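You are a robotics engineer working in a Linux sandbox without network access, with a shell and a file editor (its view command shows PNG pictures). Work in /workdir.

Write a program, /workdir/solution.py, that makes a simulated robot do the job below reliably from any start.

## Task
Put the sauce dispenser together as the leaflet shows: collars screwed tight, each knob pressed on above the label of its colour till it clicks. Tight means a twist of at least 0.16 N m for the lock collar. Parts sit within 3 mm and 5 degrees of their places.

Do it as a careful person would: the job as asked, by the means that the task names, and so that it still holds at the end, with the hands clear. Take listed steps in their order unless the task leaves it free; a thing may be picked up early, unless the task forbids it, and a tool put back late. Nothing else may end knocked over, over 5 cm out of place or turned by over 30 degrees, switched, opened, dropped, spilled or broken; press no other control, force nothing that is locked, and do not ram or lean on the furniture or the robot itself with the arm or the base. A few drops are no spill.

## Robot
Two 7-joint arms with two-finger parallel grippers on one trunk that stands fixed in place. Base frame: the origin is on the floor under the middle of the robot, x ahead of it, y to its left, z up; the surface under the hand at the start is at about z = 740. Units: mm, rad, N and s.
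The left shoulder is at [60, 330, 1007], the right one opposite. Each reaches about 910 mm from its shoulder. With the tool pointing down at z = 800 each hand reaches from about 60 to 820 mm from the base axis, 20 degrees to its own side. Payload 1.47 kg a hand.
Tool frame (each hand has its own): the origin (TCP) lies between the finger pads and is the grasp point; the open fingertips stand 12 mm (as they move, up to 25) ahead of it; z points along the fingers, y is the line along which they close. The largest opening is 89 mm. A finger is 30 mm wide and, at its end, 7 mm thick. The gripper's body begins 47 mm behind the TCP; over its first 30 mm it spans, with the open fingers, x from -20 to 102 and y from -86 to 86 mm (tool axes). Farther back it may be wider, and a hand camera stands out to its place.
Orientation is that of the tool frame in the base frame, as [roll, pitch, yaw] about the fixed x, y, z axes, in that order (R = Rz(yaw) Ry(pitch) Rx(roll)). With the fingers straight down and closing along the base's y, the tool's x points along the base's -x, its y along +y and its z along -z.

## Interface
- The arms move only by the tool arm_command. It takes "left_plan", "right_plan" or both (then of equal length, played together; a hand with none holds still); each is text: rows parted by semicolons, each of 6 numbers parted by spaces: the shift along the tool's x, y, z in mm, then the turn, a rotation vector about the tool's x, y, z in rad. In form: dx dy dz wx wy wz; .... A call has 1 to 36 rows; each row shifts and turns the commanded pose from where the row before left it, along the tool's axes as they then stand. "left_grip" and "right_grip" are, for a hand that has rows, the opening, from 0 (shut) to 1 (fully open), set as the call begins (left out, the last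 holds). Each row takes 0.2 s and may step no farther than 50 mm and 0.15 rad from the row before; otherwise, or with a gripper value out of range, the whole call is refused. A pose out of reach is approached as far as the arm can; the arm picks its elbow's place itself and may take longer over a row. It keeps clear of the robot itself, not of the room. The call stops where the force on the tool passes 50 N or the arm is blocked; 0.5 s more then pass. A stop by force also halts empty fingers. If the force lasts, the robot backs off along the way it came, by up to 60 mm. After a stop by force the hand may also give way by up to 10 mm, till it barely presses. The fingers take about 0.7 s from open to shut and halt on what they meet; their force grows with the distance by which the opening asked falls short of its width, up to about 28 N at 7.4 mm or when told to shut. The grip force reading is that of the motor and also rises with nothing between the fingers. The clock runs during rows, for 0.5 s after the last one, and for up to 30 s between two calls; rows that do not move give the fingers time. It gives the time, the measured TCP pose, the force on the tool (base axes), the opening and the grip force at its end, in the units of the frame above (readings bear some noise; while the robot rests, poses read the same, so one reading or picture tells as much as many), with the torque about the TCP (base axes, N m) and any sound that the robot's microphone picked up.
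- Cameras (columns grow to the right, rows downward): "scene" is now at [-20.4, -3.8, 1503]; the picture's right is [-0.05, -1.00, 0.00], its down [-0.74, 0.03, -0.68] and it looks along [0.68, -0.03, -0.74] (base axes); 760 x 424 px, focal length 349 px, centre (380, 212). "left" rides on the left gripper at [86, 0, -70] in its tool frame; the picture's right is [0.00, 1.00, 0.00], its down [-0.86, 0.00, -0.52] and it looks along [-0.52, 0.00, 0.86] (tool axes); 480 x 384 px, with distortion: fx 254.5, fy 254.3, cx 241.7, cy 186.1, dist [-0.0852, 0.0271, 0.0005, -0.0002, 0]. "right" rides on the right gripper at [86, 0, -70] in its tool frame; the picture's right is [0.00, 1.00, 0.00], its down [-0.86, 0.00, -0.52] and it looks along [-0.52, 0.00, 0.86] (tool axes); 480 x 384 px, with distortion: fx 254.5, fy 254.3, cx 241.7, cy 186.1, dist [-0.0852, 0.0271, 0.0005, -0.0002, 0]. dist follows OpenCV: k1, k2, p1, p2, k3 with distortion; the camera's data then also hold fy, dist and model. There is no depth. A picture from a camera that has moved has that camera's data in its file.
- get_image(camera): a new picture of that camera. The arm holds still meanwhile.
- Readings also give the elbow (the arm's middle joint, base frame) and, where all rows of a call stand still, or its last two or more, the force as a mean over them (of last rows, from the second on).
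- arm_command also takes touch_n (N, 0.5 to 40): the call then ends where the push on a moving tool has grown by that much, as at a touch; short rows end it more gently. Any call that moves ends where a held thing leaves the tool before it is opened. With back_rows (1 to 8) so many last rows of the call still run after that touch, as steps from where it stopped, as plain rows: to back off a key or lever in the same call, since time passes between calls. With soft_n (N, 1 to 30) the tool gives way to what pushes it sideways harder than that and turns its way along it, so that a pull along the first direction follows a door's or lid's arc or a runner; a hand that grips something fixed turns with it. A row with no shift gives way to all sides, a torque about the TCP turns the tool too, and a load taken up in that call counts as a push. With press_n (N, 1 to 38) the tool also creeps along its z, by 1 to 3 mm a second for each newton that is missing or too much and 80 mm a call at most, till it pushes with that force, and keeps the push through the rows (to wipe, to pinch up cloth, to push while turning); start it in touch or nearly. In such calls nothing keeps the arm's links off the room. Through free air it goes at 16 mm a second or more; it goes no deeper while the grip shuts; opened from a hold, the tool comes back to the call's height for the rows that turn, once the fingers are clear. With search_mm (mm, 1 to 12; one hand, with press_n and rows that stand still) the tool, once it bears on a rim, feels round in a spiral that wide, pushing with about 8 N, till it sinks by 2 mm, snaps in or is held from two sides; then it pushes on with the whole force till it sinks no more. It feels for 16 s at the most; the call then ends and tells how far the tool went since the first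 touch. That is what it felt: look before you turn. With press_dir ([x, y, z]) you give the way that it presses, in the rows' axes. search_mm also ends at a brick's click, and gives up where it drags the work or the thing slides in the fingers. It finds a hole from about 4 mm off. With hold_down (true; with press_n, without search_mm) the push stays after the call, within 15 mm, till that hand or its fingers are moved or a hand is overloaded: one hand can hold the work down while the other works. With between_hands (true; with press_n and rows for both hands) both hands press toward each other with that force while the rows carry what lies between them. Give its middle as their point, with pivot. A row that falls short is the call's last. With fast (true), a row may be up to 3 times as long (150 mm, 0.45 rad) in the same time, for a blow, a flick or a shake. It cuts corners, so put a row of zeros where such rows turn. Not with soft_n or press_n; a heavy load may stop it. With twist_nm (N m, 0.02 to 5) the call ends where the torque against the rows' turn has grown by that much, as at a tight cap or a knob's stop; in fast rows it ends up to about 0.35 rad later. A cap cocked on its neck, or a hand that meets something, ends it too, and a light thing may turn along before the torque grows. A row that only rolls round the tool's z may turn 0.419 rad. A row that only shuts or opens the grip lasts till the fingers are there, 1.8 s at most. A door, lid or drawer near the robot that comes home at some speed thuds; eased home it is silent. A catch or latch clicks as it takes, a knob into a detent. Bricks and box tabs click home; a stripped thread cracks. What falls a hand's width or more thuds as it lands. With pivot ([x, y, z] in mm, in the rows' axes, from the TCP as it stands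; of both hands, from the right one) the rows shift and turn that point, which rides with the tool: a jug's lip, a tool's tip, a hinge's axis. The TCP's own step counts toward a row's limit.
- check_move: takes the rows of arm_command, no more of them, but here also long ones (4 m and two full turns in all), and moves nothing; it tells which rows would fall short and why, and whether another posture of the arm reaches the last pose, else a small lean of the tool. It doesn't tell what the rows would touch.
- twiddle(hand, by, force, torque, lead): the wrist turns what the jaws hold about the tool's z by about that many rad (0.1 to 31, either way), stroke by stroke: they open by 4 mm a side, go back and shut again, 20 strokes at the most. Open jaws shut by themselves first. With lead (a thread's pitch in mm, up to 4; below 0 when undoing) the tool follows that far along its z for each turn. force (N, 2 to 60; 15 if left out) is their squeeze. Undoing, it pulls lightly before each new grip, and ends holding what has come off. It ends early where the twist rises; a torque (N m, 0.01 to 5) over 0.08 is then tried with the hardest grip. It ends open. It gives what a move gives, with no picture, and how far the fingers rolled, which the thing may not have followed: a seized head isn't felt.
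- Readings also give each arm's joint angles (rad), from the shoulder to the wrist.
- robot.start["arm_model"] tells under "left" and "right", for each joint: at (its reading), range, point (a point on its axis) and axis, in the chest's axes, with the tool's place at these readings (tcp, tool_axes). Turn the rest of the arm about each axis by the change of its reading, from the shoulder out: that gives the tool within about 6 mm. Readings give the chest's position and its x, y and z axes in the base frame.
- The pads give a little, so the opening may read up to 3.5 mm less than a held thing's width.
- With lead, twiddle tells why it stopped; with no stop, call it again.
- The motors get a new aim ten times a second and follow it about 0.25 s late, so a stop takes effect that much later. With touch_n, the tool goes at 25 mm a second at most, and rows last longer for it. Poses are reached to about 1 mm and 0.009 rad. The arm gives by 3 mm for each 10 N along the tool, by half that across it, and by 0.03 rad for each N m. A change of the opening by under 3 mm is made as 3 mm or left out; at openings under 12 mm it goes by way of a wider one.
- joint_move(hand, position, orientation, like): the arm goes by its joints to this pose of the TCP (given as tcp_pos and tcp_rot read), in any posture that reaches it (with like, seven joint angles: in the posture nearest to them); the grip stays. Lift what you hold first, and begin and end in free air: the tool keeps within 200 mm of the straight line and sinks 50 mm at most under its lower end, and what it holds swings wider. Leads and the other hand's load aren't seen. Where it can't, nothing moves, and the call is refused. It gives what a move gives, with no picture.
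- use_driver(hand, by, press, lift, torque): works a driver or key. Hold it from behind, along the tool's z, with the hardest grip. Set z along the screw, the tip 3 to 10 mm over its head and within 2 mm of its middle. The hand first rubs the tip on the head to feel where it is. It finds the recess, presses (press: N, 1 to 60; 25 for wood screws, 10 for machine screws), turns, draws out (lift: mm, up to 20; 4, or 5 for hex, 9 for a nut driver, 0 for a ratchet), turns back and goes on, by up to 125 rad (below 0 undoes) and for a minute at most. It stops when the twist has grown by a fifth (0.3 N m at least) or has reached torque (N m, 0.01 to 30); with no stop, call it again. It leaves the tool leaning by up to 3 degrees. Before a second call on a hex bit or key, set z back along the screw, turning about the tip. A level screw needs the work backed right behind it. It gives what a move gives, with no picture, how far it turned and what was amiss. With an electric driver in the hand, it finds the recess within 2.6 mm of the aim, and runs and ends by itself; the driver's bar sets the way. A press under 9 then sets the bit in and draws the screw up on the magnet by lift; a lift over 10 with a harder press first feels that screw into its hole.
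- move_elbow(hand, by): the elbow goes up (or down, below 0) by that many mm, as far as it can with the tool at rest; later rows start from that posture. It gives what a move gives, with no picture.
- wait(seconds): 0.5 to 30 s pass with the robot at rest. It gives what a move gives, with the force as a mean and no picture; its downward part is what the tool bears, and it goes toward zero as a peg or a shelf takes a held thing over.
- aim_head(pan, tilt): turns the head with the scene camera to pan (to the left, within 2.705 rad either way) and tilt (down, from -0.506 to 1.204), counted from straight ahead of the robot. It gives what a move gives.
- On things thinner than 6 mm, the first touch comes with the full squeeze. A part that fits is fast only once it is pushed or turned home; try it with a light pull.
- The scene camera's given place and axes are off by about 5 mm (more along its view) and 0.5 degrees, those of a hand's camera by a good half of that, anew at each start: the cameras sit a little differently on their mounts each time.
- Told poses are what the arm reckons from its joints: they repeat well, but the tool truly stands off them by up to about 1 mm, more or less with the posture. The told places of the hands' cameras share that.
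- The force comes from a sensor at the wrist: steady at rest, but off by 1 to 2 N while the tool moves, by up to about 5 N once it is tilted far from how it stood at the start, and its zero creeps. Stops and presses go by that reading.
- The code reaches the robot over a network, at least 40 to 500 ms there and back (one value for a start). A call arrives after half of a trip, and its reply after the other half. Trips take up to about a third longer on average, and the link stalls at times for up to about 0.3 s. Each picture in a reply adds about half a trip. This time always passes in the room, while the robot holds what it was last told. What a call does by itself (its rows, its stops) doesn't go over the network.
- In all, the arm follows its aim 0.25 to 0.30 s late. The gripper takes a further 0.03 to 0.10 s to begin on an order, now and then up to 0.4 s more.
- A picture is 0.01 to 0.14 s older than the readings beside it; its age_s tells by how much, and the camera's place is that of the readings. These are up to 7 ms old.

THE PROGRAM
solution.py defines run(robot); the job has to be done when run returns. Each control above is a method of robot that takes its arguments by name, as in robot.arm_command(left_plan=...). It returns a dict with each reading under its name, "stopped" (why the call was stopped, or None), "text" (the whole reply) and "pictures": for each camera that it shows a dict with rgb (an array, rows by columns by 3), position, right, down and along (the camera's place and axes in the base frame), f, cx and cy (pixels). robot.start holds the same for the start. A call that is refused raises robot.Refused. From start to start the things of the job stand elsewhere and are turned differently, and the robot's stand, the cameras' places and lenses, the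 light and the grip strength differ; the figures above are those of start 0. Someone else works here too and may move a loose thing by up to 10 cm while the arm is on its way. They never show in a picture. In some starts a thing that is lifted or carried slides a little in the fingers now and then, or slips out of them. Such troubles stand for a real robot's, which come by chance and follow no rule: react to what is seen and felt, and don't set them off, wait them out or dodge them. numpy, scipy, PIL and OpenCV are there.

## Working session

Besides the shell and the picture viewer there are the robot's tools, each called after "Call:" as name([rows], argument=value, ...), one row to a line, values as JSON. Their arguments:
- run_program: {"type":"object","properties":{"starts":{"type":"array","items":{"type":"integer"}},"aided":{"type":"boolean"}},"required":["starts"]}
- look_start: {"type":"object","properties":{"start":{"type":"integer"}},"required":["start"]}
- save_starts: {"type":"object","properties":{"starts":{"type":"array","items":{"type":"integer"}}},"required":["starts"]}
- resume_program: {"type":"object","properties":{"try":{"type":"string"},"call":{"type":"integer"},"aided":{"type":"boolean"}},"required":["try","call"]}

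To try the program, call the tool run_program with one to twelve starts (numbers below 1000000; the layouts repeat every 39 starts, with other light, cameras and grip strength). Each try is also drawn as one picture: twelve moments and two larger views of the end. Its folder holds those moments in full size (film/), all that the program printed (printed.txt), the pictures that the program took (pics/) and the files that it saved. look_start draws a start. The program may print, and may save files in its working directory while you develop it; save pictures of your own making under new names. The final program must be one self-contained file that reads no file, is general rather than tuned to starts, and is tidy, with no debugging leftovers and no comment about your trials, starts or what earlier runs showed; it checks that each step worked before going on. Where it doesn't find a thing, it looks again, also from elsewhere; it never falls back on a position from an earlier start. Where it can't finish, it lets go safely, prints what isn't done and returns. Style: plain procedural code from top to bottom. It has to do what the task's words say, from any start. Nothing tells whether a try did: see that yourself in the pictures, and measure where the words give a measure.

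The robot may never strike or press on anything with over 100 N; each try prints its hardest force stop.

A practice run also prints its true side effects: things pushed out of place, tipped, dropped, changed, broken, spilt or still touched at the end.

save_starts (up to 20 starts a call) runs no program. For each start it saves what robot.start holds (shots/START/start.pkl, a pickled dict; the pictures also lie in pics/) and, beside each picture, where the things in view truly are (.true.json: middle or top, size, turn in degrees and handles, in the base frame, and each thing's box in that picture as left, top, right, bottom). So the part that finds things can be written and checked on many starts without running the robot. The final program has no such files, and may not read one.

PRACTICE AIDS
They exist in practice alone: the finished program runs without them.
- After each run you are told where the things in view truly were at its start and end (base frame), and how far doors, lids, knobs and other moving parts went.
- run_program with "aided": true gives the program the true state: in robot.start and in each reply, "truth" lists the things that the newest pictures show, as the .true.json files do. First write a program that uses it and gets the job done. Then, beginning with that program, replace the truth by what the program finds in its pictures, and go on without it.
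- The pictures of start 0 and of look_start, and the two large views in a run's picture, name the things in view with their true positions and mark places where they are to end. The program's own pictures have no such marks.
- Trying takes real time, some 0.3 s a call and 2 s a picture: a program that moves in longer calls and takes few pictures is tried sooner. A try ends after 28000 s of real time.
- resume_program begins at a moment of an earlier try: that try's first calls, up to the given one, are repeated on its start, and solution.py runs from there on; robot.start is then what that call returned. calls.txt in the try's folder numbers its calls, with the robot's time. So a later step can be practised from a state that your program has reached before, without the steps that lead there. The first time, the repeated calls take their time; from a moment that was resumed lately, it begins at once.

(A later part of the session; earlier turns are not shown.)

```bash
cd /workdir; sed -n 1,430p src/g_task.py
```

```text
# ---------------------------------------------------------------- looking round

# Where the left hand's camera goes to see the table: x, y, heading and lean. The right one mirrors it.
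SURVEY = ((570, 130, 0, 0.45), (540, 390, 0, 0.45), (740, 390, 0, 0.45),
          (640, 400, 1.4, 0.15), (760, 130, 0, 0.4), (620, 85, -1.4, 0.1))


def survey_pose(hand, stop, nearer=0):
    x, y, heading, lean = stop
    return camera_pose((x - nearer, y * SIDE[hand], 1070), heading * SIDE[hand], lean)


def survey(hands, nearer=0):
    """Views of the whole table, taken by hands that are already high above it."""
    views = {hand: [] for hand in hands}
    for stop in SURVEY:
        ends = {hand: (hand, tool_of(hand), survey_pose(hand, stop, nearer)) for hand in hands}
        count = max(row_count(*ends[hand], 46) for hand in hands)
        command("arm_command", **{hand + "_grip": 1.0 for hand in hands},
                **{hand + "_plan": plan_text(rows_between(*ends[hand], count)) for hand in hands})
        for hand in hands:
            views[hand].append(look(hand))
    return views


def take_stock():
    """Both hands look over the table; the same pictures calibrate their cameras. Returns all their views."""
    for hand in SIDE:
        if not take_posture(hand, survey_pose(hand, SURVEY[0]), [0.5, -0.2, -0.1, 2.3, -0.4, 0.6, 0.7]):
            move(hand, survey_pose(hand, SURVEY[0]))
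    views = {hand: [] for hand in SIDE}
    for nearer in (0, 50, 100):
        qualities = []
        for hand, new in survey(SIDE, nearer).items():
            JOB["mount"][hand], quality = calibrate(views[hand] + new)
            views[hand] = [make_view(v, v["tool"], v["width"], JOB["mount"][hand]) for v in views[hand] + new]
            qualities.append(quality)
        if min(qualities) > 0.5 and find_everything(views):
            return views["left"] + views["right"]
    raise Trouble("the dispenser and its trays are not to be seen")


def look_down_from(hand, point, heights, leans=(0.4, 0.54, 0.2, 0.0)):
    """A view with the camera straight over a point, from the first pose that is clear and in reach, or None."""
    opening = None if hand in JOB["held"] else 89
    things, points = near_to(obstacles(), point, 260), load_points(hand, opening or reading(hand, "width"))
    for z in heights:
        for lean in leans:
            for turn in (0, 0.6, -0.6, 1.2, -1.2):
                pose = camera_pose((point[0], point[1], z), bearing(hand, point) + turn, lean)
                if spare_reach(hand, pose) > 8 and clearance(place(pose, points), things) > 15:
                    travel(hand, pose, opening=opening)
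                    return look(hand)
    return None


def close_view(hand, point):
    """A close view from straight above by a hand, else by the other one; None if neither gets there."""
    for looker in (hand, OTHER[hand]):
        view = look_down_from(looker, point, range(int(point[2]) + 160, 1100, 30))
        if view is not None:
            return view
    return None


def look_at_well(hand, aside):
    """A view of a hand's well from over all that may stand there, some way toward the shoulder; or None."""
    centre = well_pose(hand)[:3, 3]
    point = centre + aside * unit((shoulder(hand) - centre) * (1, 1, 0))
    return look_down_from(hand, point, (1070, 1090), leans=(0.54, 0.4))


def measure_loose(kind, pose, view):
    """The pose of a loose part from a close view of where it is thought to be, or None."""
    if view is None:
        return None
    if kind == "ball":
        area, poses = around(pose[:3, 3], 40), [frame((0, 0, pose[2, 3]))]
        found = peaks(patch_responses(kind, [view], area, poses, pose[2, 3] + 8), area, poses, 4)
        found = [at for at, merit in found if merit > 0.175 and np.linalg.norm((at - pose)[:2, 3]) < 8]
        pose, quality = best_of(fit_resting(kind, at, [view], 5) for at in found[:1])
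        return pose if quality > 0.17 else None
    starts = [pose] if is_lying(pose) else flange_turns(kind, pose)
    pose, quality = best_of(fit_resting(kind, start, [view], 10) for start in starts)
    needed = {"spring": 0.25, "plunger": 0.25, "barrel": 0.4}.get(kind, 0.5) if is_lying(pose) else 0.31
    return pose if quality > (0.55 if kind == "lid" else needed) else None


def inspect(key, spot, views):
    """How a part rests near a spot, by a close view together with those at hand; None if it is not there."""
    kind, view = key[1], close_view(key[0], spot)
    found = [] if view is None else candidates(key, views + [view], around(spot, 110), fallen=True)
    found = [match for match in found if np.linalg.norm((middle_of(kind, match[0]) - spot)[:2]) < 25]
    pose = measure_loose(kind, best_of(found)[0], view) if found else None
    return None if pose is None else right_way_up(kind, pose, view, views + [view])


def search_for(key):
    """Look over the table for a part, with the other hand too if need be. Returns whether it was found."""
    hand = key[0]
    views = [view for view in (look_at_well(hand, 0), look_at_well(hand, 75)) if view is not None]
    for looker, nearer in ((hand, 0), (OTHER[hand], 0), (hand, 80)):
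        travel(looker, survey_pose(looker, SURVEY[0], nearer), opening=89)
        views += survey([looker], nearer)[looker]
        for guess, _ in sorted(candidates(key, views, AREA, fallen=True), key=lambda match: -promise(key, match))[:3]:
            pose = inspect(key, middle_of(key[1], guess), views)
            JOB["sought"][key].append(middle_of(key[1], guess))
            if pose is not None:
                JOB["things"][key] = pose
                return True
    return False


def find_labels(views):
    """Read which well is whose, with a look at each long side if the views at hand do not show it."""
    body = JOB["things"]["", "body"]
    pose, wells, plain = read_labels(views, body)
    for side in sorted((-1, 1), key=lambda side: place(body, (0, side, 0))[0]):
        for out in (200, 170, 140):
            if plain < 0.25:
                point = place(body, (0, side * out, 0))
                view = look_down_from("left" if point[1] > 0 else "right", point, [1040], leans=[0.54])
                views = views + [view] * (view is not None)
                pose, wells, plain = read_labels(views, body)
    if plain < 0.12:
        raise Trouble("the labels could not be read")
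    JOB["things"]["", "body"] = pose
    JOB["well"] = {hand: wells[JOB["colour"][hand]] for hand in SIDE}


# ---------------------------------------------------------------- the dispenser's body

def well_pose(hand, body=None):
    return (JOB["things"]["", "body"] if body is None else body) @ frame((JOB["well"][hand], 0, 0))


def body_model():
    """The dispenser's outline from above, with the lids that are on it."""
    edges = MODELS["body"]["edges"]
    for hand, x in JOB["well"].items():
        if (hand, "lid") in JOB["done"]:
            lid = MODELS["lid"]["edges"] + (x, 0, PARTS["lid"]["seat"], 0, 0, 0, 0)
            edges = np.vstack([edges[edges[:, 0] * x < 0], lid])
    return model([edges], MODELS["body"]["solids"])


def measure_body(hand):
    """Look at the dispenser from over a hand's well; if it has been moved, so has all that is on it."""
    things, shape = JOB["things"], body_model()
    for heights in ([1030, 1060, 1090], [1090, 1060], [1060]):
        body, view = things["", "body"], look_down_from(hand, well_pose(hand)[:3, 3], heights)
        if view is None:
            break
        pose, quality = fit(shape, body, [view], [4, 4, 0.4, 0, 0, 0.03], span=12)
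        if quality < 0.4:
            pose, quality = find_flat(shape, [view], BODY_AREA, TABLE, 88)
            if quality < 0.3:
                continue
            pose = pose @ frame((0, 0, 0), np.pi * (pose[:3, 0] @ body[:3, 0] < 0))
        moved = np.linalg.norm((pose - body)[:2, 3])
        things["", "body"] = pose
        for key in things.keys() & JOB["done"] if moved > 4 else ():
            things[key] = at_height(pose, body[2, 3]) @ np.linalg.inv(body) @ things[key]
        if moved < 30:
            JOB["overhead"][hand] = view
            return
    raise Trouble("the dispenser is not to be seen")


def out_of_reach(body):
    """By how much the wells and spouts lie too far from the arms that serve them."""
    return max(np.linalg.norm((place(well_pose(hand, body), spot) - shoulder(hand))[:2]) - limit
               for hand in SIDE for spot, limit in (((0, 0, 0), 662), ((0, -58, 0), 690)))


def plan_slide():
    """The shortest clear slide of the dispenser that brings both wells within reach."""
    body = JOB["things"]["", "body"]
    edge = place(body, rectangle(-121, 121, -71, 71, 5, 0, 0, 6)[:, :3])
    things = near_to(obstacles(skip=[("", "body")]), body[:3, 3], 400)
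    parts = [(hull_of(key[1]), pose) for key, pose in JOB["things"].items() if key[1] in STEPS]
    needed = min(clearance(edge, things) - 1.5, 8)
    shifts = [np.array([x, y, 0]) for x in range(0, -241, -6) for y in range(-120, 121, 6)]
    best, best_cost = None, np.inf
    for shift in sorted((s for s in shifts if out_of_reach(frame(s) @ body) < -3), key=np.linalg.norm):
        if np.linalg.norm(shift) > best_cost:
            break
        cost = np.linalg.norm(shift) + 2 * max(30 - clearance(edge + shift, parts), 0)
        swept = np.vstack([edge + shift * share for share in np.linspace(0, 1, 16)])
        if cost < best_cost and clearance(swept, things) > needed:
            best, best_cost = shift, cost
    if best is None:
        raise Trouble("there is no room to bring the dispenser within reach")
    return best


def slide_body(hand):
    """Take the dispenser by the wall between its wells and draw it nearer."""
    body, shift = JOB["things"]["", "body"], plan_slide()
    holds = [body @ tool_pose((0, y, 84), heading, lean) for lean in (0, 0.2, 0.4, 0.55)
             for y in (0, -25, 25, -45, 45) for heading in (np.pi / 2, -np.pi / 2)]
    holds = [hold for hold in holds if spare_reach(hand, raised(hold, 45)) > 8 and abs(twist_of(hand, hold)) < 2.2]
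    if not holds:
        raise Trouble("the dispenser is out of reach")
    travel(hand, raised(holds[0], 45), opening=34)
    if not feel_down(hand, 45, force=6) and 3 < grip(hand, 0) < 16:
        goal = tool_of(hand)[:3, 3] + shift
        play(hand, shift_rows(hand, shift, 8))
        # The arm gives under the drag: pull on by as much, then take the strain off again.
        lag = np.clip(goal - tool_of(hand)[:3, 3], -15, 15) * (1, 1, 0)
        play(hand, shift_rows(hand, lag, 4) + [np.zeros(6)] + shift_rows(hand, -lag, 4))
        JOB["things"]["", "body"] = frame((shift + tool_of(hand)[:3, 3] - goal) * (1, 1, 0)) @ body
    grip(hand, 34)
    lift(hand, 45)


def bring_body_within_reach():
    if out_of_reach(JOB["things"]["", "body"]) < 6:
        return
    hand = min(SIDE, key=lambda side: np.linalg.norm(JOB["things"]["", "body"][:3, 3] - shoulder(side)))
    for _ in range(5):
        measure_body(hand)
        if out_of_reach(JOB["things"]["", "body"]) < 6:
            return
        slide_body(hand)
    raise Trouble("the dispenser could not be brought within reach")


# ---------------------------------------------------------------- picking up

def hover_height(kind):
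    """How far over its grip the hand stops for a last look at a part."""
    return max(PARTS[kind]["height"] - PARTS[kind]["tips"][0] + 20, 40)


def tightness(gap):
    """The cost of passing something at a distance. The models are a little large, so a graze is not ruled out."""
    return 0.5 * max(10 - gap, 0) ** 2 + 25 * max(2 - gap, 0) + 100 * (gap < 0) if gap > -3 else np.inf


def has_fallen(kind, pose):
    """Whether a part is tipped too far for its usual grip."""
    return kind in FALLEN_GRIPS and tilt_of(pose) > 1


def holds_on(kind, pose):
    """Ways for the tool to meet a part, with their costs: the part's axis is z, and the camera is on its +x side."""
    part, tilt, holds = PARTS[kind], tilt_of(pose), []
    if not has_fallen(kind, pose):
        leans, heights, depths = (0, 0.2, -0.2, 0.38, -0.38, 0.55), np.add(part["tips"], 8), [8]
        offsets = {"lid": [0], "ball": (0, 5, -5, 9, -9), "collar": (0, 6, -6), "knob": (0, 6, -6)}.get(kind, (0, 5, -5))
    else:
        # The hand comes in aslant, so that it can turn the part by a quarter and still stay off the table.
        # Where there is no room for that, it comes from above and first takes the part out into the open.
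        leans = [way * (tilt - slant) for way in (1, -1) for slant in (0.38, 0.5, 0.65, 0.8, 0.95, 1.1, 0, -0.3)]
        heights, depths, offsets = FALLEN_GRIPS[kind], (9, 5, 3), (0, 6, -6, 11, -11)
    for lean in leans:
        for rank, height in enumerate(heights):
            for depth in depths:
                holds += [(3 * rank + abs(offset) + depths[0] - depth,
                           tool_pose((0, 0, height), 0, lean) @ frame((-offset, 0, depth - fingertip(part["width"]))))
                          for offset in offsets]
    return holds


def grasp_options(hand, kind, pose):
    """Ways to grip a part, cheapest first, as cost, tool pose and by how much the jaws open wider than the part."""
    spot, spins = (0, 0, 0), bearing(hand, pose[:3, 3]) - yaw_of(pose) + np.arange(-17, 18) * 0.18
    if kind == "lid":
        spot, spins = (0, -58.5, 0), (np.pi / 2, -np.pi / 2)
    elif is_lying(pose):
        spins = np.add.outer((0, np.pi), (0, 0.2, -0.2, 0.4, -0.4, 0.65, -0.65)).ravel()
    options = []
    for cost, hold in holds_on(kind, pose):
        if has_fallen(kind, pose):
            leans = [lean for lie, lean in ways_to_rest(kind, np.linalg.inv(hold)) if lie[0] < tilt_of(pose) - 1]
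            cost += 80 * max(abs(leans[0]) - 1.0, 0) if leans else 100
        for spin in spins:
            tool = pose @ frame(spot, spin) @ hold
            slant = np.pi - tilt_of(tool)
            if slant < 1.2 and spare_reach(hand, raised(tool, hover_height(kind))) > 6:
                twist = abs(twist_of(hand, tool))
                total = cost + 40 * slant + 40 * abs(tool[2, 1]) + 1.5 * twist + 10 * max(twist - 2.2, 0)
                options += [(total, tool, 17), (total + 5, tool, 9)] * int(twist < MOST_TWIST)
    return sorted(options, key=lambda option: option[0])


def plan_grasp(hand, key):
    """The grip with the most room that a hand can get on a part, as cost, tool pose and opening; or None."""
    kind, pose = key[1], JOB["things"][key]
    middle, above = middle_of(kind, pose), hover_height(kind)
    loose = [other for other in JOB["things"] if other[1] in STEPS[2:] and other not in JOB["done"] + [key]]
    small = near_to([(hull_of(other[1]), JOB["things"][other]) for other in loose], middle, 200)
    things = near_to(obstacles(skip=loose + [key]), middle, 200 if is_standing(pose) else 380)
    things = [(solids, at) for solids, at in things if kind != "ball" or np.linalg.norm((at - pose)[:2, 3]) > 4]
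    if kind == "barrel" and not is_standing(pose):
        things.append((MODELS[kind]["solids"][1:], pose))
    own, floor = MODELS[kind]["solids"] or HULLS[kind], min(floor_under(middle), TABLE + TRAY_FLOOR)
    grips, ranked = {spare: hand_points(PARTS[kind]["width"] + spare) for spare in (0, 9, 17)}, []
    for cost, tool, spare in grasp_options(hand, kind, pose):
        if len(ranked) >= 8 and cost > ranked[7][0]:
            break
        points = place(tool, np.vstack([grips[0], grips[spare]]))
        if points[:, 2].min() < floor + 0.5 or gap_to([(own, pose)], points) < -1.5:
            continue
        if gap_to([(own, raised(pose, -rise)) for rise in (8, 16)], place(tool, grips[spare])) < 0:
            continue
        if kind == "lid":
            cost += 100 * (abs(twist_of(hand, well_pose(key[0]) @ np.linalg.inv(pose) @ tool)) > MOST_TWIST)
        sight = np.linspace(middle, place(raised(tool, above), NOMINAL_MOUNT[:3, 3]), 12)[2:]
        # Small parts would give way and the clutter is only roughly known, so neither rules a grip out.
        gaps = clutter_gaps(points)
        cost += tightness(min(gap_to(things, points), max(gap_to(small, points), -2)))
        cost += 10 * (clearance(sight, things + small) < 8)
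        cost += tightness(gaps.min() + 0.01) + 0.3 * (gaps == 0).sum()
        # One like a grip that has failed comes last.
        cost += sum(60 * (tool[:3, 1] @ failed[:3, 1]) ** 8 + 20 * (tool[:3, 2] @ failed[:3, 2]) ** 40
                    for failed in JOB["failed_grips"][key])
        if cost < np.inf:
            ranked = sorted(ranked + [(cost, tool, PARTS[kind]["width"] + spare)], key=lambda option: option[0])
    for cost, tool, opening in ranked[:8]:
        make_way(hand)
        if in_reach(hand, route(hand, raised(tool, above), opening) + [tool]):
            return cost, tool, opening
    JOB["failed_grips"][key] += [tool for _, tool, _ in ranked[:1]]
    return None


def give_up_place(key, why):
    del JOB["things"][key]
    raise Trouble(why % key[1])


def measure_from_above(key):
    kind, pose = key[1], JOB["things"][key]
    JOB["things"][key] = pose = measure_loose(kind, pose, close_view(key[0], middle_of(kind, pose)))
    if pose is None:
        give_up_place(key, "the %s is not where it was")


def reach_for(key):
    """Bring an open hand over a part and measure the part anew. Returns the hand, its grip's pose and its opening."""
    kind, things = key[1], JOB["things"]
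    # Seen from the side, a spring's coils leave its middle in doubt.
    overhead = kind == "spring" or not is_standing(things[key])
    if overhead:
        measure_from_above(key)
    hand, grasp = key[0], plan_grasp(key[0], key)
    if grasp is None or grasp[0] > 220:
        other = plan_grasp(OTHER[hand], key)
        if other is not None and (grasp is None or other[0] + 60 < grasp[0]):
            hand, grasp = OTHER[hand], other
    if grasp is None:
        give_up_place(key, "there is no room to grip the %s")
    (_, tool, opening), before, above = grasp, things[key], hover_height(kind)
    try:
        travel(hand, raised(tool, above), opening=opening)
    except Trouble:
        JOB["failed_grips"][key].append(tool)
        raise
    if is_standing(before):
        pose = measure_loose(kind, before, look(hand))
        if pose is None:
            measure_from_above(key)
            travel(hand, raised(tool, above), opening=opening)
        elif not overhead or np.linalg.norm((pose - before)[:3, 3]) > 3.5:
            things[key] = pose
    change = things[key] @ np.linalg.inv(before) if kind == "lid" else frame((things[key] - before)[:3, 3])
    return hand, change @ tool, opening


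def pick_up(key):
    """Lift a part with its own hand or, where that cannot get at it, with the other. Returns the hand."""
    kind = key[1]
    hand, tool, opening = reach_for(key)
    move(hand, raised(tool, hover_height(kind) - 1))
    feel_down(hand, tool_of(hand)[2, 3] - tool[2, 3], force=5)
    reached = tool_of(hand)
    blocked = reached[2, 3] > tool[2, 3] + 3
    if blocked or abs(grip(hand, 0) - PARTS[kind]["width"]) > 3.2:
        grip(hand, opening)
        move(hand, raised(tool, hover_height(kind)))
        JOB["failed_grips"][key].append(tool)
        if blocked and len(JOB["failed_grips"][key]) % 2:
            raise Trouble("the hand met something on its way to the %s" % kind)
        give_up_place(key, "the jaws did not close on the %s")
    pose, JOB["sought"][key] = JOB["things"].pop(key), []
    held = np.linalg.inv(tool) @ pose
    held[:3, 3] = place(np.linalg.inv(reached), pose[:3, 3]) * (1, 0, 1)
    JOB["held"][hand] = {"key": key, "kind": kind, "pose": held}
    lift(hand, 35, pace=15)
    return hand


def let_go(hand, play_room, rise):
    pose = held_pose(hand)
    key = part_leaves(hand)
    JOB["things"][key] = pose
    grip(hand, PARTS[key[1]]["width"] + play_room)
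    if rise:
        lift(hand, rise)


def ways_to_rest(kind, held):
    """The ways in which a held part can be laid on a floor, upright first, each with the tool's lean for it."""
    ways, points = [], hand_points(PARTS[kind]["width"] + 24)
    tipped = np.arctan2(held[0, 2], -held[2, 2])
    for lie in [UPRIGHT] + [lies[kind] for lies in (ON_SIDE, UPSIDE_DOWN) if kind in lies]:
        for lean in sorted({wrap(tipped - lie[0]), wrap(tipped + lie[0])}, key=abs):
            tool = tool_pose((0, 0, 0), 0, lean)
            if abs(lean) < 1.25 and place(tool, points)[:, 2].min() - (tool @ held)[2, 3] + lie[1] > -3:
                ways.append((lie, lean))
    return ways


def free_spots(key, things):
    """Places on the table or a tray with room round them, in easy reach of the hand that needs the part."""
    spots, room = [], 64 if key[1] == "lid" else 42
    for spot in box_points((400, 720, -450, 450, 0, 0), 20):
        spot[2] = floor_under(spot)
        reach = spare_reach(key[0], tool_pose(spot + (0, 0, 150), 0))
        if spot[2] < TABLE + 10 and 30 < reach < 350 and clearance(spot[None] + (0, 0, 5), things) > room:
            spots.append(spot)
    return spots


def plan_set_down(hand):
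    """A tool pose that rests the held part on a free spot, as near upright as the grip allows, and how it rests."""
```

```bash
cd /workdir; sed -n 431,870p src/g_task.py
```

```text
    key, kind, held = (JOB["held"][hand][name] for name in ("key", "kind", "pose"))
    things, gripper, part = obstacles(), hand_points(PARTS[kind]["width"] + 24), place(held, part_points(kind))
    spots, now = free_spots(key, things), tool_of(hand)
    for lie, lean in ways_to_rest(kind, held):
        options, checks = [], 0
        for spot in spots:
            for twist in np.arange(-6, 7) * 0.4:
                tool = tool_pose((0, 0, 0), bearing(hand, spot) + twist, lean)
                tool[:3, 3] = spot + (0, 0, lie[1]) - (tool @ held)[:3, 3]
                if 15 < spare_reach(hand, raised(tool, 40)) < 380:
                    # A part that is laid on its side should point to the open side of the table.
                    cost = np.linalg.norm((tool - now)[:2, 3]) + 60 * abs(twist) + 250 * (tool @ held)[0, 2]
                    options.append((cost, tool))
        for _, tool in sorted(options, key=lambda option: option[0]):
            if checks < 25 and clearance(place(tool, part), things) > 5 and clearance(place(tool, gripper), things) > 18:
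                checks += 1
                if in_reach(hand, route(hand, raised(tool, 35)) + [tool]):
                    return tool, lie
    raise Trouble("there is no room to set the %s down" % kind)


def set_down(hand):
    """Rest what a hand holds on a free spot, and leave the hand high over it."""
    key, kind = JOB["held"][hand]["key"], JOB["held"][hand]["kind"]
    tool, lie = plan_set_down(hand)
    travel(hand, raised(tool, 35), pace=36)
    feel_down(hand, 20, 27)
    let_go(hand, 24, PARTS[kind]["height"] + 25)
    pose = JOB["things"][key]
    middle = middle_of(kind, pose)
    yaw = np.arctan2(pose[1, 2], pose[0, 2]) if is_lying(pose) else yaw_of(pose)
    JOB["things"][key] = frame(middle * (1, 1, 0)) @ resting(kind, lie, floor_under(middle), yaw)


def fetch(hand, kind):
    """Take a part in hand with a grip that can put it in. Any other grip first sets it down anew."""
    for _ in range(5):
        pose, holder = JOB["things"][hand, kind], pick_up((hand, kind))
        if holder == hand and (is_standing(pose) if kind == "spring" else not has_fallen(kind, pose)):
            return
        set_down(holder)
        park(holder)
    raise Trouble("the %s could not be stood up" % kind)


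# ---------------------------------------------------------------- putting in

# By how much an opening may lie off the place where it is seen.
OFFSETS = np.stack(np.meshgrid(*[np.arange(-4, 4.1, 0.25)] * 2), -1).reshape(-1, 2)
# How far each thing may be off its known pose when it is measured again.
SPREADS = {"body": [1, 1, 0.4, 0, 0, 0.006], "lid": [1, 1, 0.4, 0.003, 0.003, 0.01],
           "barrel": [1, 1, 0.4, 0.003, 0.003, 0.03], "plunger": [0.5, 0.5, 0.4, 0.01, 0.01, 0],
           "collar": [1, 1, 0.4, 0.003, 0.003, 0], "knob": [1, 1, 0.4, 0.003, 0.003, 0]}


def measure_held(hand, view, slide):
    """Update how the part lies in the fingers, where it can swing and may have slid down by up to `slide`."""
    kind, held = JOB["held"][hand]["kind"], JOB["held"][hand]["pose"]
    if kind in ("ball", "spring"):
        return
    short = kind in ("collar", "knob")
    spread = [1.2, 0.2, 2.0 if slide else 0.3, 0.004, 0.02 if short else 0.05,
              {"lid": 0.01, "barrel": 0.04}.get(kind, 0)]
    pivot, found = view["tool"] @ frame((0, 0, 15)), []
    for swing in [0] if short else 0.12 * np.array([0, -1, 1, -2, 2, -3, 3, -4, 4]):
        for drop in range(0, slide + 1, 5):
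            swung = raised(pivot @ motion([0, 0, 0, 0, swing, 0]) @ frame((0, 0, -15)) @ held, -drop)
            for turned, start in enumerate(flange_turns(kind, swung)):
                pose, quality = fit(MODELS[kind], start, [view], spread, span=14, pivot=pivot)
                found.append((pose, quality - 0.008 * drop - 0.12 * abs(swing) - 0.04 * bool(turned)))
        if best_of(found)[1] > 0.48:
            break
    pose, quality = best_of(found)
    if quality > 0.25:
        JOB["held"][hand]["pose"] = np.linalg.inv(view["tool"]) @ pose


def measure_seated(hand, kind, start, views, spread):
    """Match a thing at a hand's well to some views: its pose and the quality of the match.

    A view past a held part is backed by the last one from above, if the thing has not moved since.
    """
    shape = MODELS["stem" if kind == "plunger" else kind]
    others = [(MODELS[k]["solids"], JOB["things"][h, k]) for h, k in JOB["done"]
              if k in ("lid", "collar") and (h, k) != (hand, kind)]
    if hand in JOB["held"]:
        views = [dict(view, load=(hull_of(JOB["held"][hand]["kind"]), held_pose(hand))) for view in views]
    pose, quality = fit(shape, start, views, spread, span=8, others=others)
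    if hand in JOB["held"] and np.linalg.norm((pose - start)[:2, 3]) < 1.5:
        pose, quality = fit(shape, start, views + [JOB["overhead"][hand]], spread, span=4, others=others)
    return pose, quality


def measure_target(hand, kind, view):
    """Update the pose of the thing that a part goes into. Returns whether it was seen."""
    key = "" if kind == "body" else hand, kind
    pose, quality = measure_seated(hand, kind, JOB["things"][key], [view], SPREADS[kind])
    if quality > 0.3:
        JOB["things"][key] = pose
    return quality > 0.3


def gate_pose(hand, gate):
    """Where a part's foot is as it comes to a gate."""
    kind, height = gate[:2]
    target = well_pose(hand) if kind == "body" else JOB["things"][hand, kind]
    seat = 0 if kind == "body" else PARTS[kind]["seat"]
    return frame((*place(target, (0, 0, height))[:2], TABLE + seat + height), yaw_of(target))


def plan_insertion(hand, kind):
    """How far to turn a part about the upright so that the hand has the most room while putting it in."""
    held, entry = JOB["held"][hand]["pose"], gate_pose(hand, GATES[kind][0])
    things = near_to(obstacles(skip=[(hand, "plunger"), (hand, "barrel"), (hand, "collar")]), entry[:3, 3], 200)
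    points = hand_points(PARTS[kind]["width"] + 12)
    count = {"lid": 1, "barrel": 4}.get(kind, 24)
    ranked = []
    for turn in np.arange(count) * 2 * np.pi / count:
        tool = entry @ frame((0, 0, 0), turn) @ np.linalg.inv(held)
        gap = clearance(place(raised(tool, TABLE + PARTS[kind]["rest"] - entry[2, 3]), points), things)
        twist, short = abs(twist_of(hand, tool)), max(8 - spare_reach(hand, raised(tool, 40)), 0)
        ranked.append((min(tightness(gap), 100) + 3 * twist + 500 * (twist > MOST_TWIST) + 20 * short, turn))
    return min(ranked)[1]


def tool_over(hand, gate, turn, height, aim=(0, 0)):
    """The tool pose that holds the part upright at some height over a gate."""
    foot = frame((*aim, height)) @ gate_pose(hand, gate) @ frame((0, 0, 0), turn)
    return foot @ np.linalg.inv(JOB["held"][hand]["pose"])


def chance(misses, play_room, doubt):
    """How likely a part goes in when it is set down off the middle."""
    return 1 / (1 + np.exp((np.linalg.norm(misses, axis=-1) - play_room) / doubt))


def pass_gate(hand, gate, turn):
    """Lower the part through a gate. Each time it lands on the rim, that rules out some places for the opening."""
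    target, _, play_room, sway = gate
    along, across = (OFFSETS @ unit(tool_of(hand)[:2, axis]) for axis in (0, 1))
    belief = (1 + (along / 1.8) ** 2 + (across / 1.1) ** 2) ** -3
    height = 13 if JOB["held"][hand]["kind"] == "spring" else 5
    for attempt in range(14):
        aim = OFFSETS[np.argmax(chance(OFFSETS[:, None] - OFFSETS, play_room, 0.25) @ belief)]
        nudge = sway * (0, 0, 1, -1, 0, 2, -2)[attempt % 7]
        align(hand, tool_over(hand, gate, turn + nudge, height, aim), JOB["held"][hand]["pose"][:3, 3])
        rim = gate_pose(hand, gate)[:3, 3]
        touched = feel_down(hand, 0, held_pose(hand)[2, 3] - rim[2] + 6.5)
        offset = held_pose(hand)[:3, 3] - rim
        if not touched or offset[2] < -3.5:
            return
        if gate is GATES["collar"][-1]:
            # A collar that has met its thread would lift the barrel, so it feels its way without being lifted.
            play(hand, [np.zeros(6)] * 2, press_n=8, search_mm=3)
            return
        belief *= 1 - 0.85 * chance(OFFSETS - offset[:2], play_room, 0.15)
        slid = raised(held_pose(hand), -max(offset[2], 0))
        JOB["held"][hand]["pose"] = np.linalg.inv(tool_of(hand)) @ slid
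        lift(hand, 7 - min(offset[2], 0), pace=7)
        view = look(hand)
        measure_held(hand, view, 0)
        measure_target(hand, target, view)
    raise Trouble("the %s does not go in" % JOB["held"][hand]["kind"])


def approach(hand, kind):
    """Carry a part over its well and measure both. Returns how the part is turned there."""
    gate = GATES[kind][0]
    for _ in range(3):
        turn = plan_insertion(hand, kind)
        if kind == "lid":
            travel(hand, tool_over(hand, gate, turn, 60), pace=36)
            measure_held(hand, look(hand), 10)
        travel(hand, tool_over(hand, gate, turn, 35 if gate[0] == "plunger" else 24), pace=36)
        view = look(hand)
        measure_held(hand, view, 10)
        if measure_target(hand, gate[0], view):
            return turn
        measure_body(hand)
        if not JOB["done"] and out_of_reach(JOB["things"]["", "body"]) > 6:
            raise Trouble("the dispenser has been moved out of reach")
    raise Trouble("the place for the %s is not to be seen" % kind)


def insert(hand, kind):
    """Lower a part into its well till it rests there, or can drop the rest of the way. The fingers keep hold."""
    turn, gates, rest = approach(hand, kind), GATES[kind], TABLE + PARTS[kind]["rest"]
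    if kind == "ball":
        move(hand, tool_over(hand, gates[0], turn, 10), pace=12)
    else:
        pass_gate(hand, gates[0], turn)
    for gate in gates[1:]:
        feel_down(hand, held_pose(hand)[2, 3] - gate_pose(hand, gate)[2, 3] - 9, force=6)
        view = look(hand)
        measure_held(hand, view, 0)
        measure_target(hand, gate[0], view)
        pass_gate(hand, gate, turn)
    way = held_pose(hand)[2, 3] - rest
    if kind in ("ball", "spring"):
        feel_down(hand, way)
    elif way > 1.5 and not feel_down(hand, way - 4, min(way, 4) + 5):
        raise Trouble("the %s finds nothing to rest on" % kind)


def come_down_to(hand, goal, opening):
    """Go to a pose at a well: straight if the hand is already over it, else by way of a pose that is."""
    if np.linalg.norm((tool_of(hand) - goal)[:2, 3]) > 25:
        travel(hand, raised(goal, 80), opening=opening)
    grip(hand, opening)
    move(hand, goal, pace=20)


def screw_collar(hand):
    """Turn the collar down the barrel's thread, stroke by stroke, till it is tight."""
    axis, width = gate_pose(hand, GATES["collar"][-1])[:3, 3], PARTS["collar"]["width"]
    axis[:2] += np.clip(well_pose(hand)[:2, 3] - axis[:2], -1.2, 1.2)
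    for _ in range(8):
        z = axis[2] - 3.5 - min(JOB["turned"], THREAD_TURN) * THREAD_LEAD + fingertip(width)
        start = tool_pose((axis[0], axis[1], z), bearing(hand, axis) + 2.3)
        if np.linalg.norm((tool_of(hand) - start)[:3, 3]) < 5 and JOB["turned"]:
            back = pose_numbers(hand, start)[3] - pose_numbers(hand, tool_of(hand))[3]
            play(hand, [(0, 0, 0, 0, 0, -back / 14)] * 14)
        come_down_to(hand, start, width + 9)
        if abs(grip(hand, 0) - width) > 4:
            grip(hand, width + 9)
            raise Trouble("the jaws did not close on the collar")
        tight = screw_stroke(hand)
        grip(hand, width + 9)
        if tight:
            # The barrel has turned along until its flange met the rails: set it midway between them again.
            grip(hand, 0)
            play(hand, [(0, 0, 0, 0, 0, -0.0125)] * 4)
            grip(hand, width + 9)
            return
    raise Trouble("the collar does not come tight")


def screw_stroke(hand):
    """Turn the gripped collar as far as the wrist goes, slowly near the thread's end. Returns whether it is tight."""
    steps, before = [], pose_numbers(hand, tool_of(hand))[3]
    while sum(steps) < 4.5:
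        steps.append(0.25 if JOB["turned"] + sum(steps) < THREAD_TURN - 2 else 0.125)
    stopped = play(hand, [(0, 0, step * THREAD_LEAD, 0, 0, step) for step in steps], twist_nm=0.1)
    tight = bool(stopped) and tighten(hand)
    stroke = before - pose_numbers(hand, tool_of(hand))[3]
    if tight and JOB["turned"] + stroke < 0.65 * THREAD_TURN:
        # Tight so soon, the collar is cocked: back it off.
        play(hand, [(0, 0, -stroke * THREAD_LEAD / 20, 0, 0, -stroke / 20)] * 20)
        return False
    JOB["turned"] += stroke
    return tight


def tighten(hand):
    """Turn on in small steps. Returns whether the twist has come well over what counts as tight."""
    twists = []
    while len(twists) < 12 and max(twists, default=0) < 0.24:
        play(hand, [(0, 0, 0, 0, 0, 0.05), np.zeros(6)])
        twists.append(reading(hand, "torque")[2])
    return max(twists) > 0.2


def press_knob(hand):
    """Press on the knob's top with the shut fingertips till it clicks."""
    top = place(JOB["things"][hand, "plunger"], (0, 0, 95)) + (0, 0, 15)
    come_down_to(hand, tool_pose(top + (0, 0, fingertip(0) + 7), pose_numbers(hand, tool_of(hand))[3]), 0)
    if feel_down(hand, 0, 14, force=3):
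        for force in (26, 36):
            if "snap" not in JOB["heard"]:
                play(hand, [np.zeros(6)] * 8, press_n=force)
    lift(hand, 30)
    if "snap" not in JOB["heard"]:
        raise Trouble("the knob did not click")


# ---------------------------------------------------------------- checking, and the job as a whole

def look_into_well(hand, kind):
    """A view from straight over the well, as near as the parts in it allow."""
    centre = well_pose(hand) if kind == "lid" else JOB["things"][hand, "barrel"]
    view = look_down_from(hand, centre[:3, 3], range(1000, 1100, 15))
    if view is None:
        raise Trouble("the %s well is out of reach" % hand)
    return view


def bore_contrast(hand, kind, view):
    """How much brighter than the bore's wall the place of the ball or of the spring's top coil looks from above."""
    barrel = measure_seated(hand, "barrel", JOB["things"][hand, "barrel"], [view], SPREADS["barrel"])[0]
    height, radii = (22, (0.5, 2, 3.5)) if kind == "ball" else (68, (10, 11, 12))
    rings = [ring(radius, height, spacing=1e3)[:, :3] for radius in radii] + [ring(13, 90, spacing=1e3)[:, :3]]
    light = sample(view["smooth"], project(view, place(barrel, rings))).mean(-1)
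    return light[:3].max(0).mean() / light[3].mean()


def seen_at_well(hand, kind, views):
    """The pose in which some views show a part at its well, or None."""
    seat = JOB["things"][hand, kind]
    if kind in ("ball", "spring"):
        gain = bore_contrast(hand, kind, views[0]) / bore_contrast(hand, kind, JOB["overhead"][hand])
        return seat if mouth_is_open(hand, views) and gain > {"ball": 1.35, "spring": 1.1}[kind] else None
    found, spread = [], np.add(SPREADS[kind], (0.5, 0.5, 2, 0.015, 0.015, 0))
    for rise in (0, 6, 12):
        for start in flange_turns(kind, raised(seat, rise)) if rise else [seat]:
            pose, quality = measure_seated(hand, kind, start, views, spread)
            found.append((pose, quality - 0.004 * rise))
    pose, quality = best_of(found)
    return pose if quality > 0.42 else None


def check_seat(hand, kind):
    """Whether a part shows in its well, as deep as it goes by itself.

    From above an empty hole may pass for it, so what stands out of the well is first looked at from the side.
    A part that is not in place counts as loose again: where it shows, or else at a place that has yet to be found.
    """
    things, key, part = JOB["things"], (hand, kind), PARTS[kind]
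    pose = things.get(key, gate_pose(hand, GATES[kind][0]))
    things[key] = pose = frame((*pose[:2, 3], TABLE + part["seat"]), yaw_of(pose))
    views = [] if kind in ("ball", "spring") else [view for view in [look_at_well(hand, 75)] if view is not None]
    if views:
        pose = seen_at_well(hand, kind, views)
    if pose is not None:
        views.append(look_into_well(hand, kind))
        pose = seen_at_well(hand, kind, views)
    slack, lean = (3.5, 0.05) if kind in ("lid", "barrel") else (7, 0.12)
    if pose is None:
        del things[key]
    elif part["seat"] - slack < pose[2, 3] - TABLE < part["rest"] + slack and tilt_of(pose) < lean:
        note_targets(hand, kind, views[-1])
        return True
    else:
        things[key] = pose
    return False


def note_targets(hand, kind, view):
    """Measure, in a view from above, what the next part will go into."""
    JOB["overhead"][hand] = view
    for following in STEPS[STEPS.index(kind) + 1:][:1]:
        for target in {gate[0] for gate in GATES[following]}:
            measure_target(hand, target, view)


def put_in(hand, kind):
    """Fetch a part, put it into its well and let go. The fingers stay round a collar."""
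    if kind == "lid":
        measure_body(hand)
        if not JOB["done"]:
            bring_body_within_reach()
    JOB.update(heard="", turned=0.0)
    fetch(hand, kind)
    insert(hand, kind)
    let_go(hand, 10, 0 if kind == "collar" else hover_height(kind))


def make_fast(hand, kind):
    """Finish a step once the part is in its well, and check it: by the thread's turns, by the click or by a look."""
    if kind == "collar":
        screw_collar(hand)
        lift(hand, 80, pace=30)
        JOB["things"][hand, kind] = at_height(JOB["things"][hand, kind], TABLE + PARTS[kind]["seat"])
        note_targets(hand, kind, look_into_well(hand, kind))
    elif kind == "knob":
        press_knob(hand)
    elif not check_seat(hand, kind):
        raise Trouble("the %s is not seen in its place" % kind)


def install(hand, kind):
    """Do one step of the leaflet at one well, with a few tries. Returns whether it is done."""
    key = hand, kind
    JOB["left_over_well"] = False
    for attempt in range(7):
        try:
            for holder in list(JOB["held"]):
                set_down(holder)
            if attempt:
                park(hand)
            if not (JOB["left_over_well"] and check_seat(hand, kind)):
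                if key not in JOB["things"] and not search_for(key):
                    break
                put_in(hand, kind)
            elif kind not in ("collar", "knob"):
                return True
            make_fast(hand, kind)
            return True
        except Trouble as trouble:
            print("%s pump: %s" % (JOB["colour"][hand], trouble))
    hidden = kind in ("ball", "spring") and JOB["left_over_well"] and not JOB["held"] and key not in JOB["things"]
    if hidden and mouth_is_open(hand, [look_into_well(hand, kind)]):
        print("The %s left the fingers over its barrel and shows nowhere else: it is taken to be inside." % kind)
        return True
    return False


def assemble():
    find_labels(take_stock())
    bring_body_within_reach()
    hands = list(SIDE)
    for kind in STEPS:
        for hand in hands:
            if not install(hand, kind):
                raise Trouble("the %s of the %s pump could not be fitted" % (kind, JOB["colour"][hand]))
            JOB["done"].append((hand, kind))
        hands.reverse()


def withdraw():
    """Set down what is still held, at the worst right under the hand, and take both hands clear of the work."""
    for hand in sorted(SIDE, key=lambda side: side not in JOB["held"]):
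        for attempt in range(3):
            try:
                if hand in JOB["held"] and attempt < 2:
                    set_down(hand)
                elif hand in JOB["held"]:
                    feel_down(hand, tool_of(hand)[2, 3] - TABLE)
                    let_go(hand, 24, 100)
                park(hand)
                break
            except (Trouble, JOB["robot"].Refused) as trouble:
                print("%s hand: %s" % (hand, trouble))


def run(robot):
    steps = [(hand, kind) for kind in STEPS for hand in SIDE]
    JOB.clear()
    JOB.update(robot=robot, reading=robot.start, heard="", mount=dict.fromkeys(SIDE, NOMINAL_MOUNT), things={},
               sought={key: [] for key in steps}, failed_grips={key: [] for key in steps}, held={}, done=[], overhead={})
    try:
        assemble()
    except (Trouble, robot.Refused) as trouble:
        print("Stopped:", trouble)
    if "colour" in JOB:
        withdraw()
    left = ["%s (%s hand)" % (kind, hand) for hand, kind in steps if (hand, kind) not in JOB["done"]]
    print("Not done: " + ", ".join(left) if left else "The dispenser is assembled.")
```

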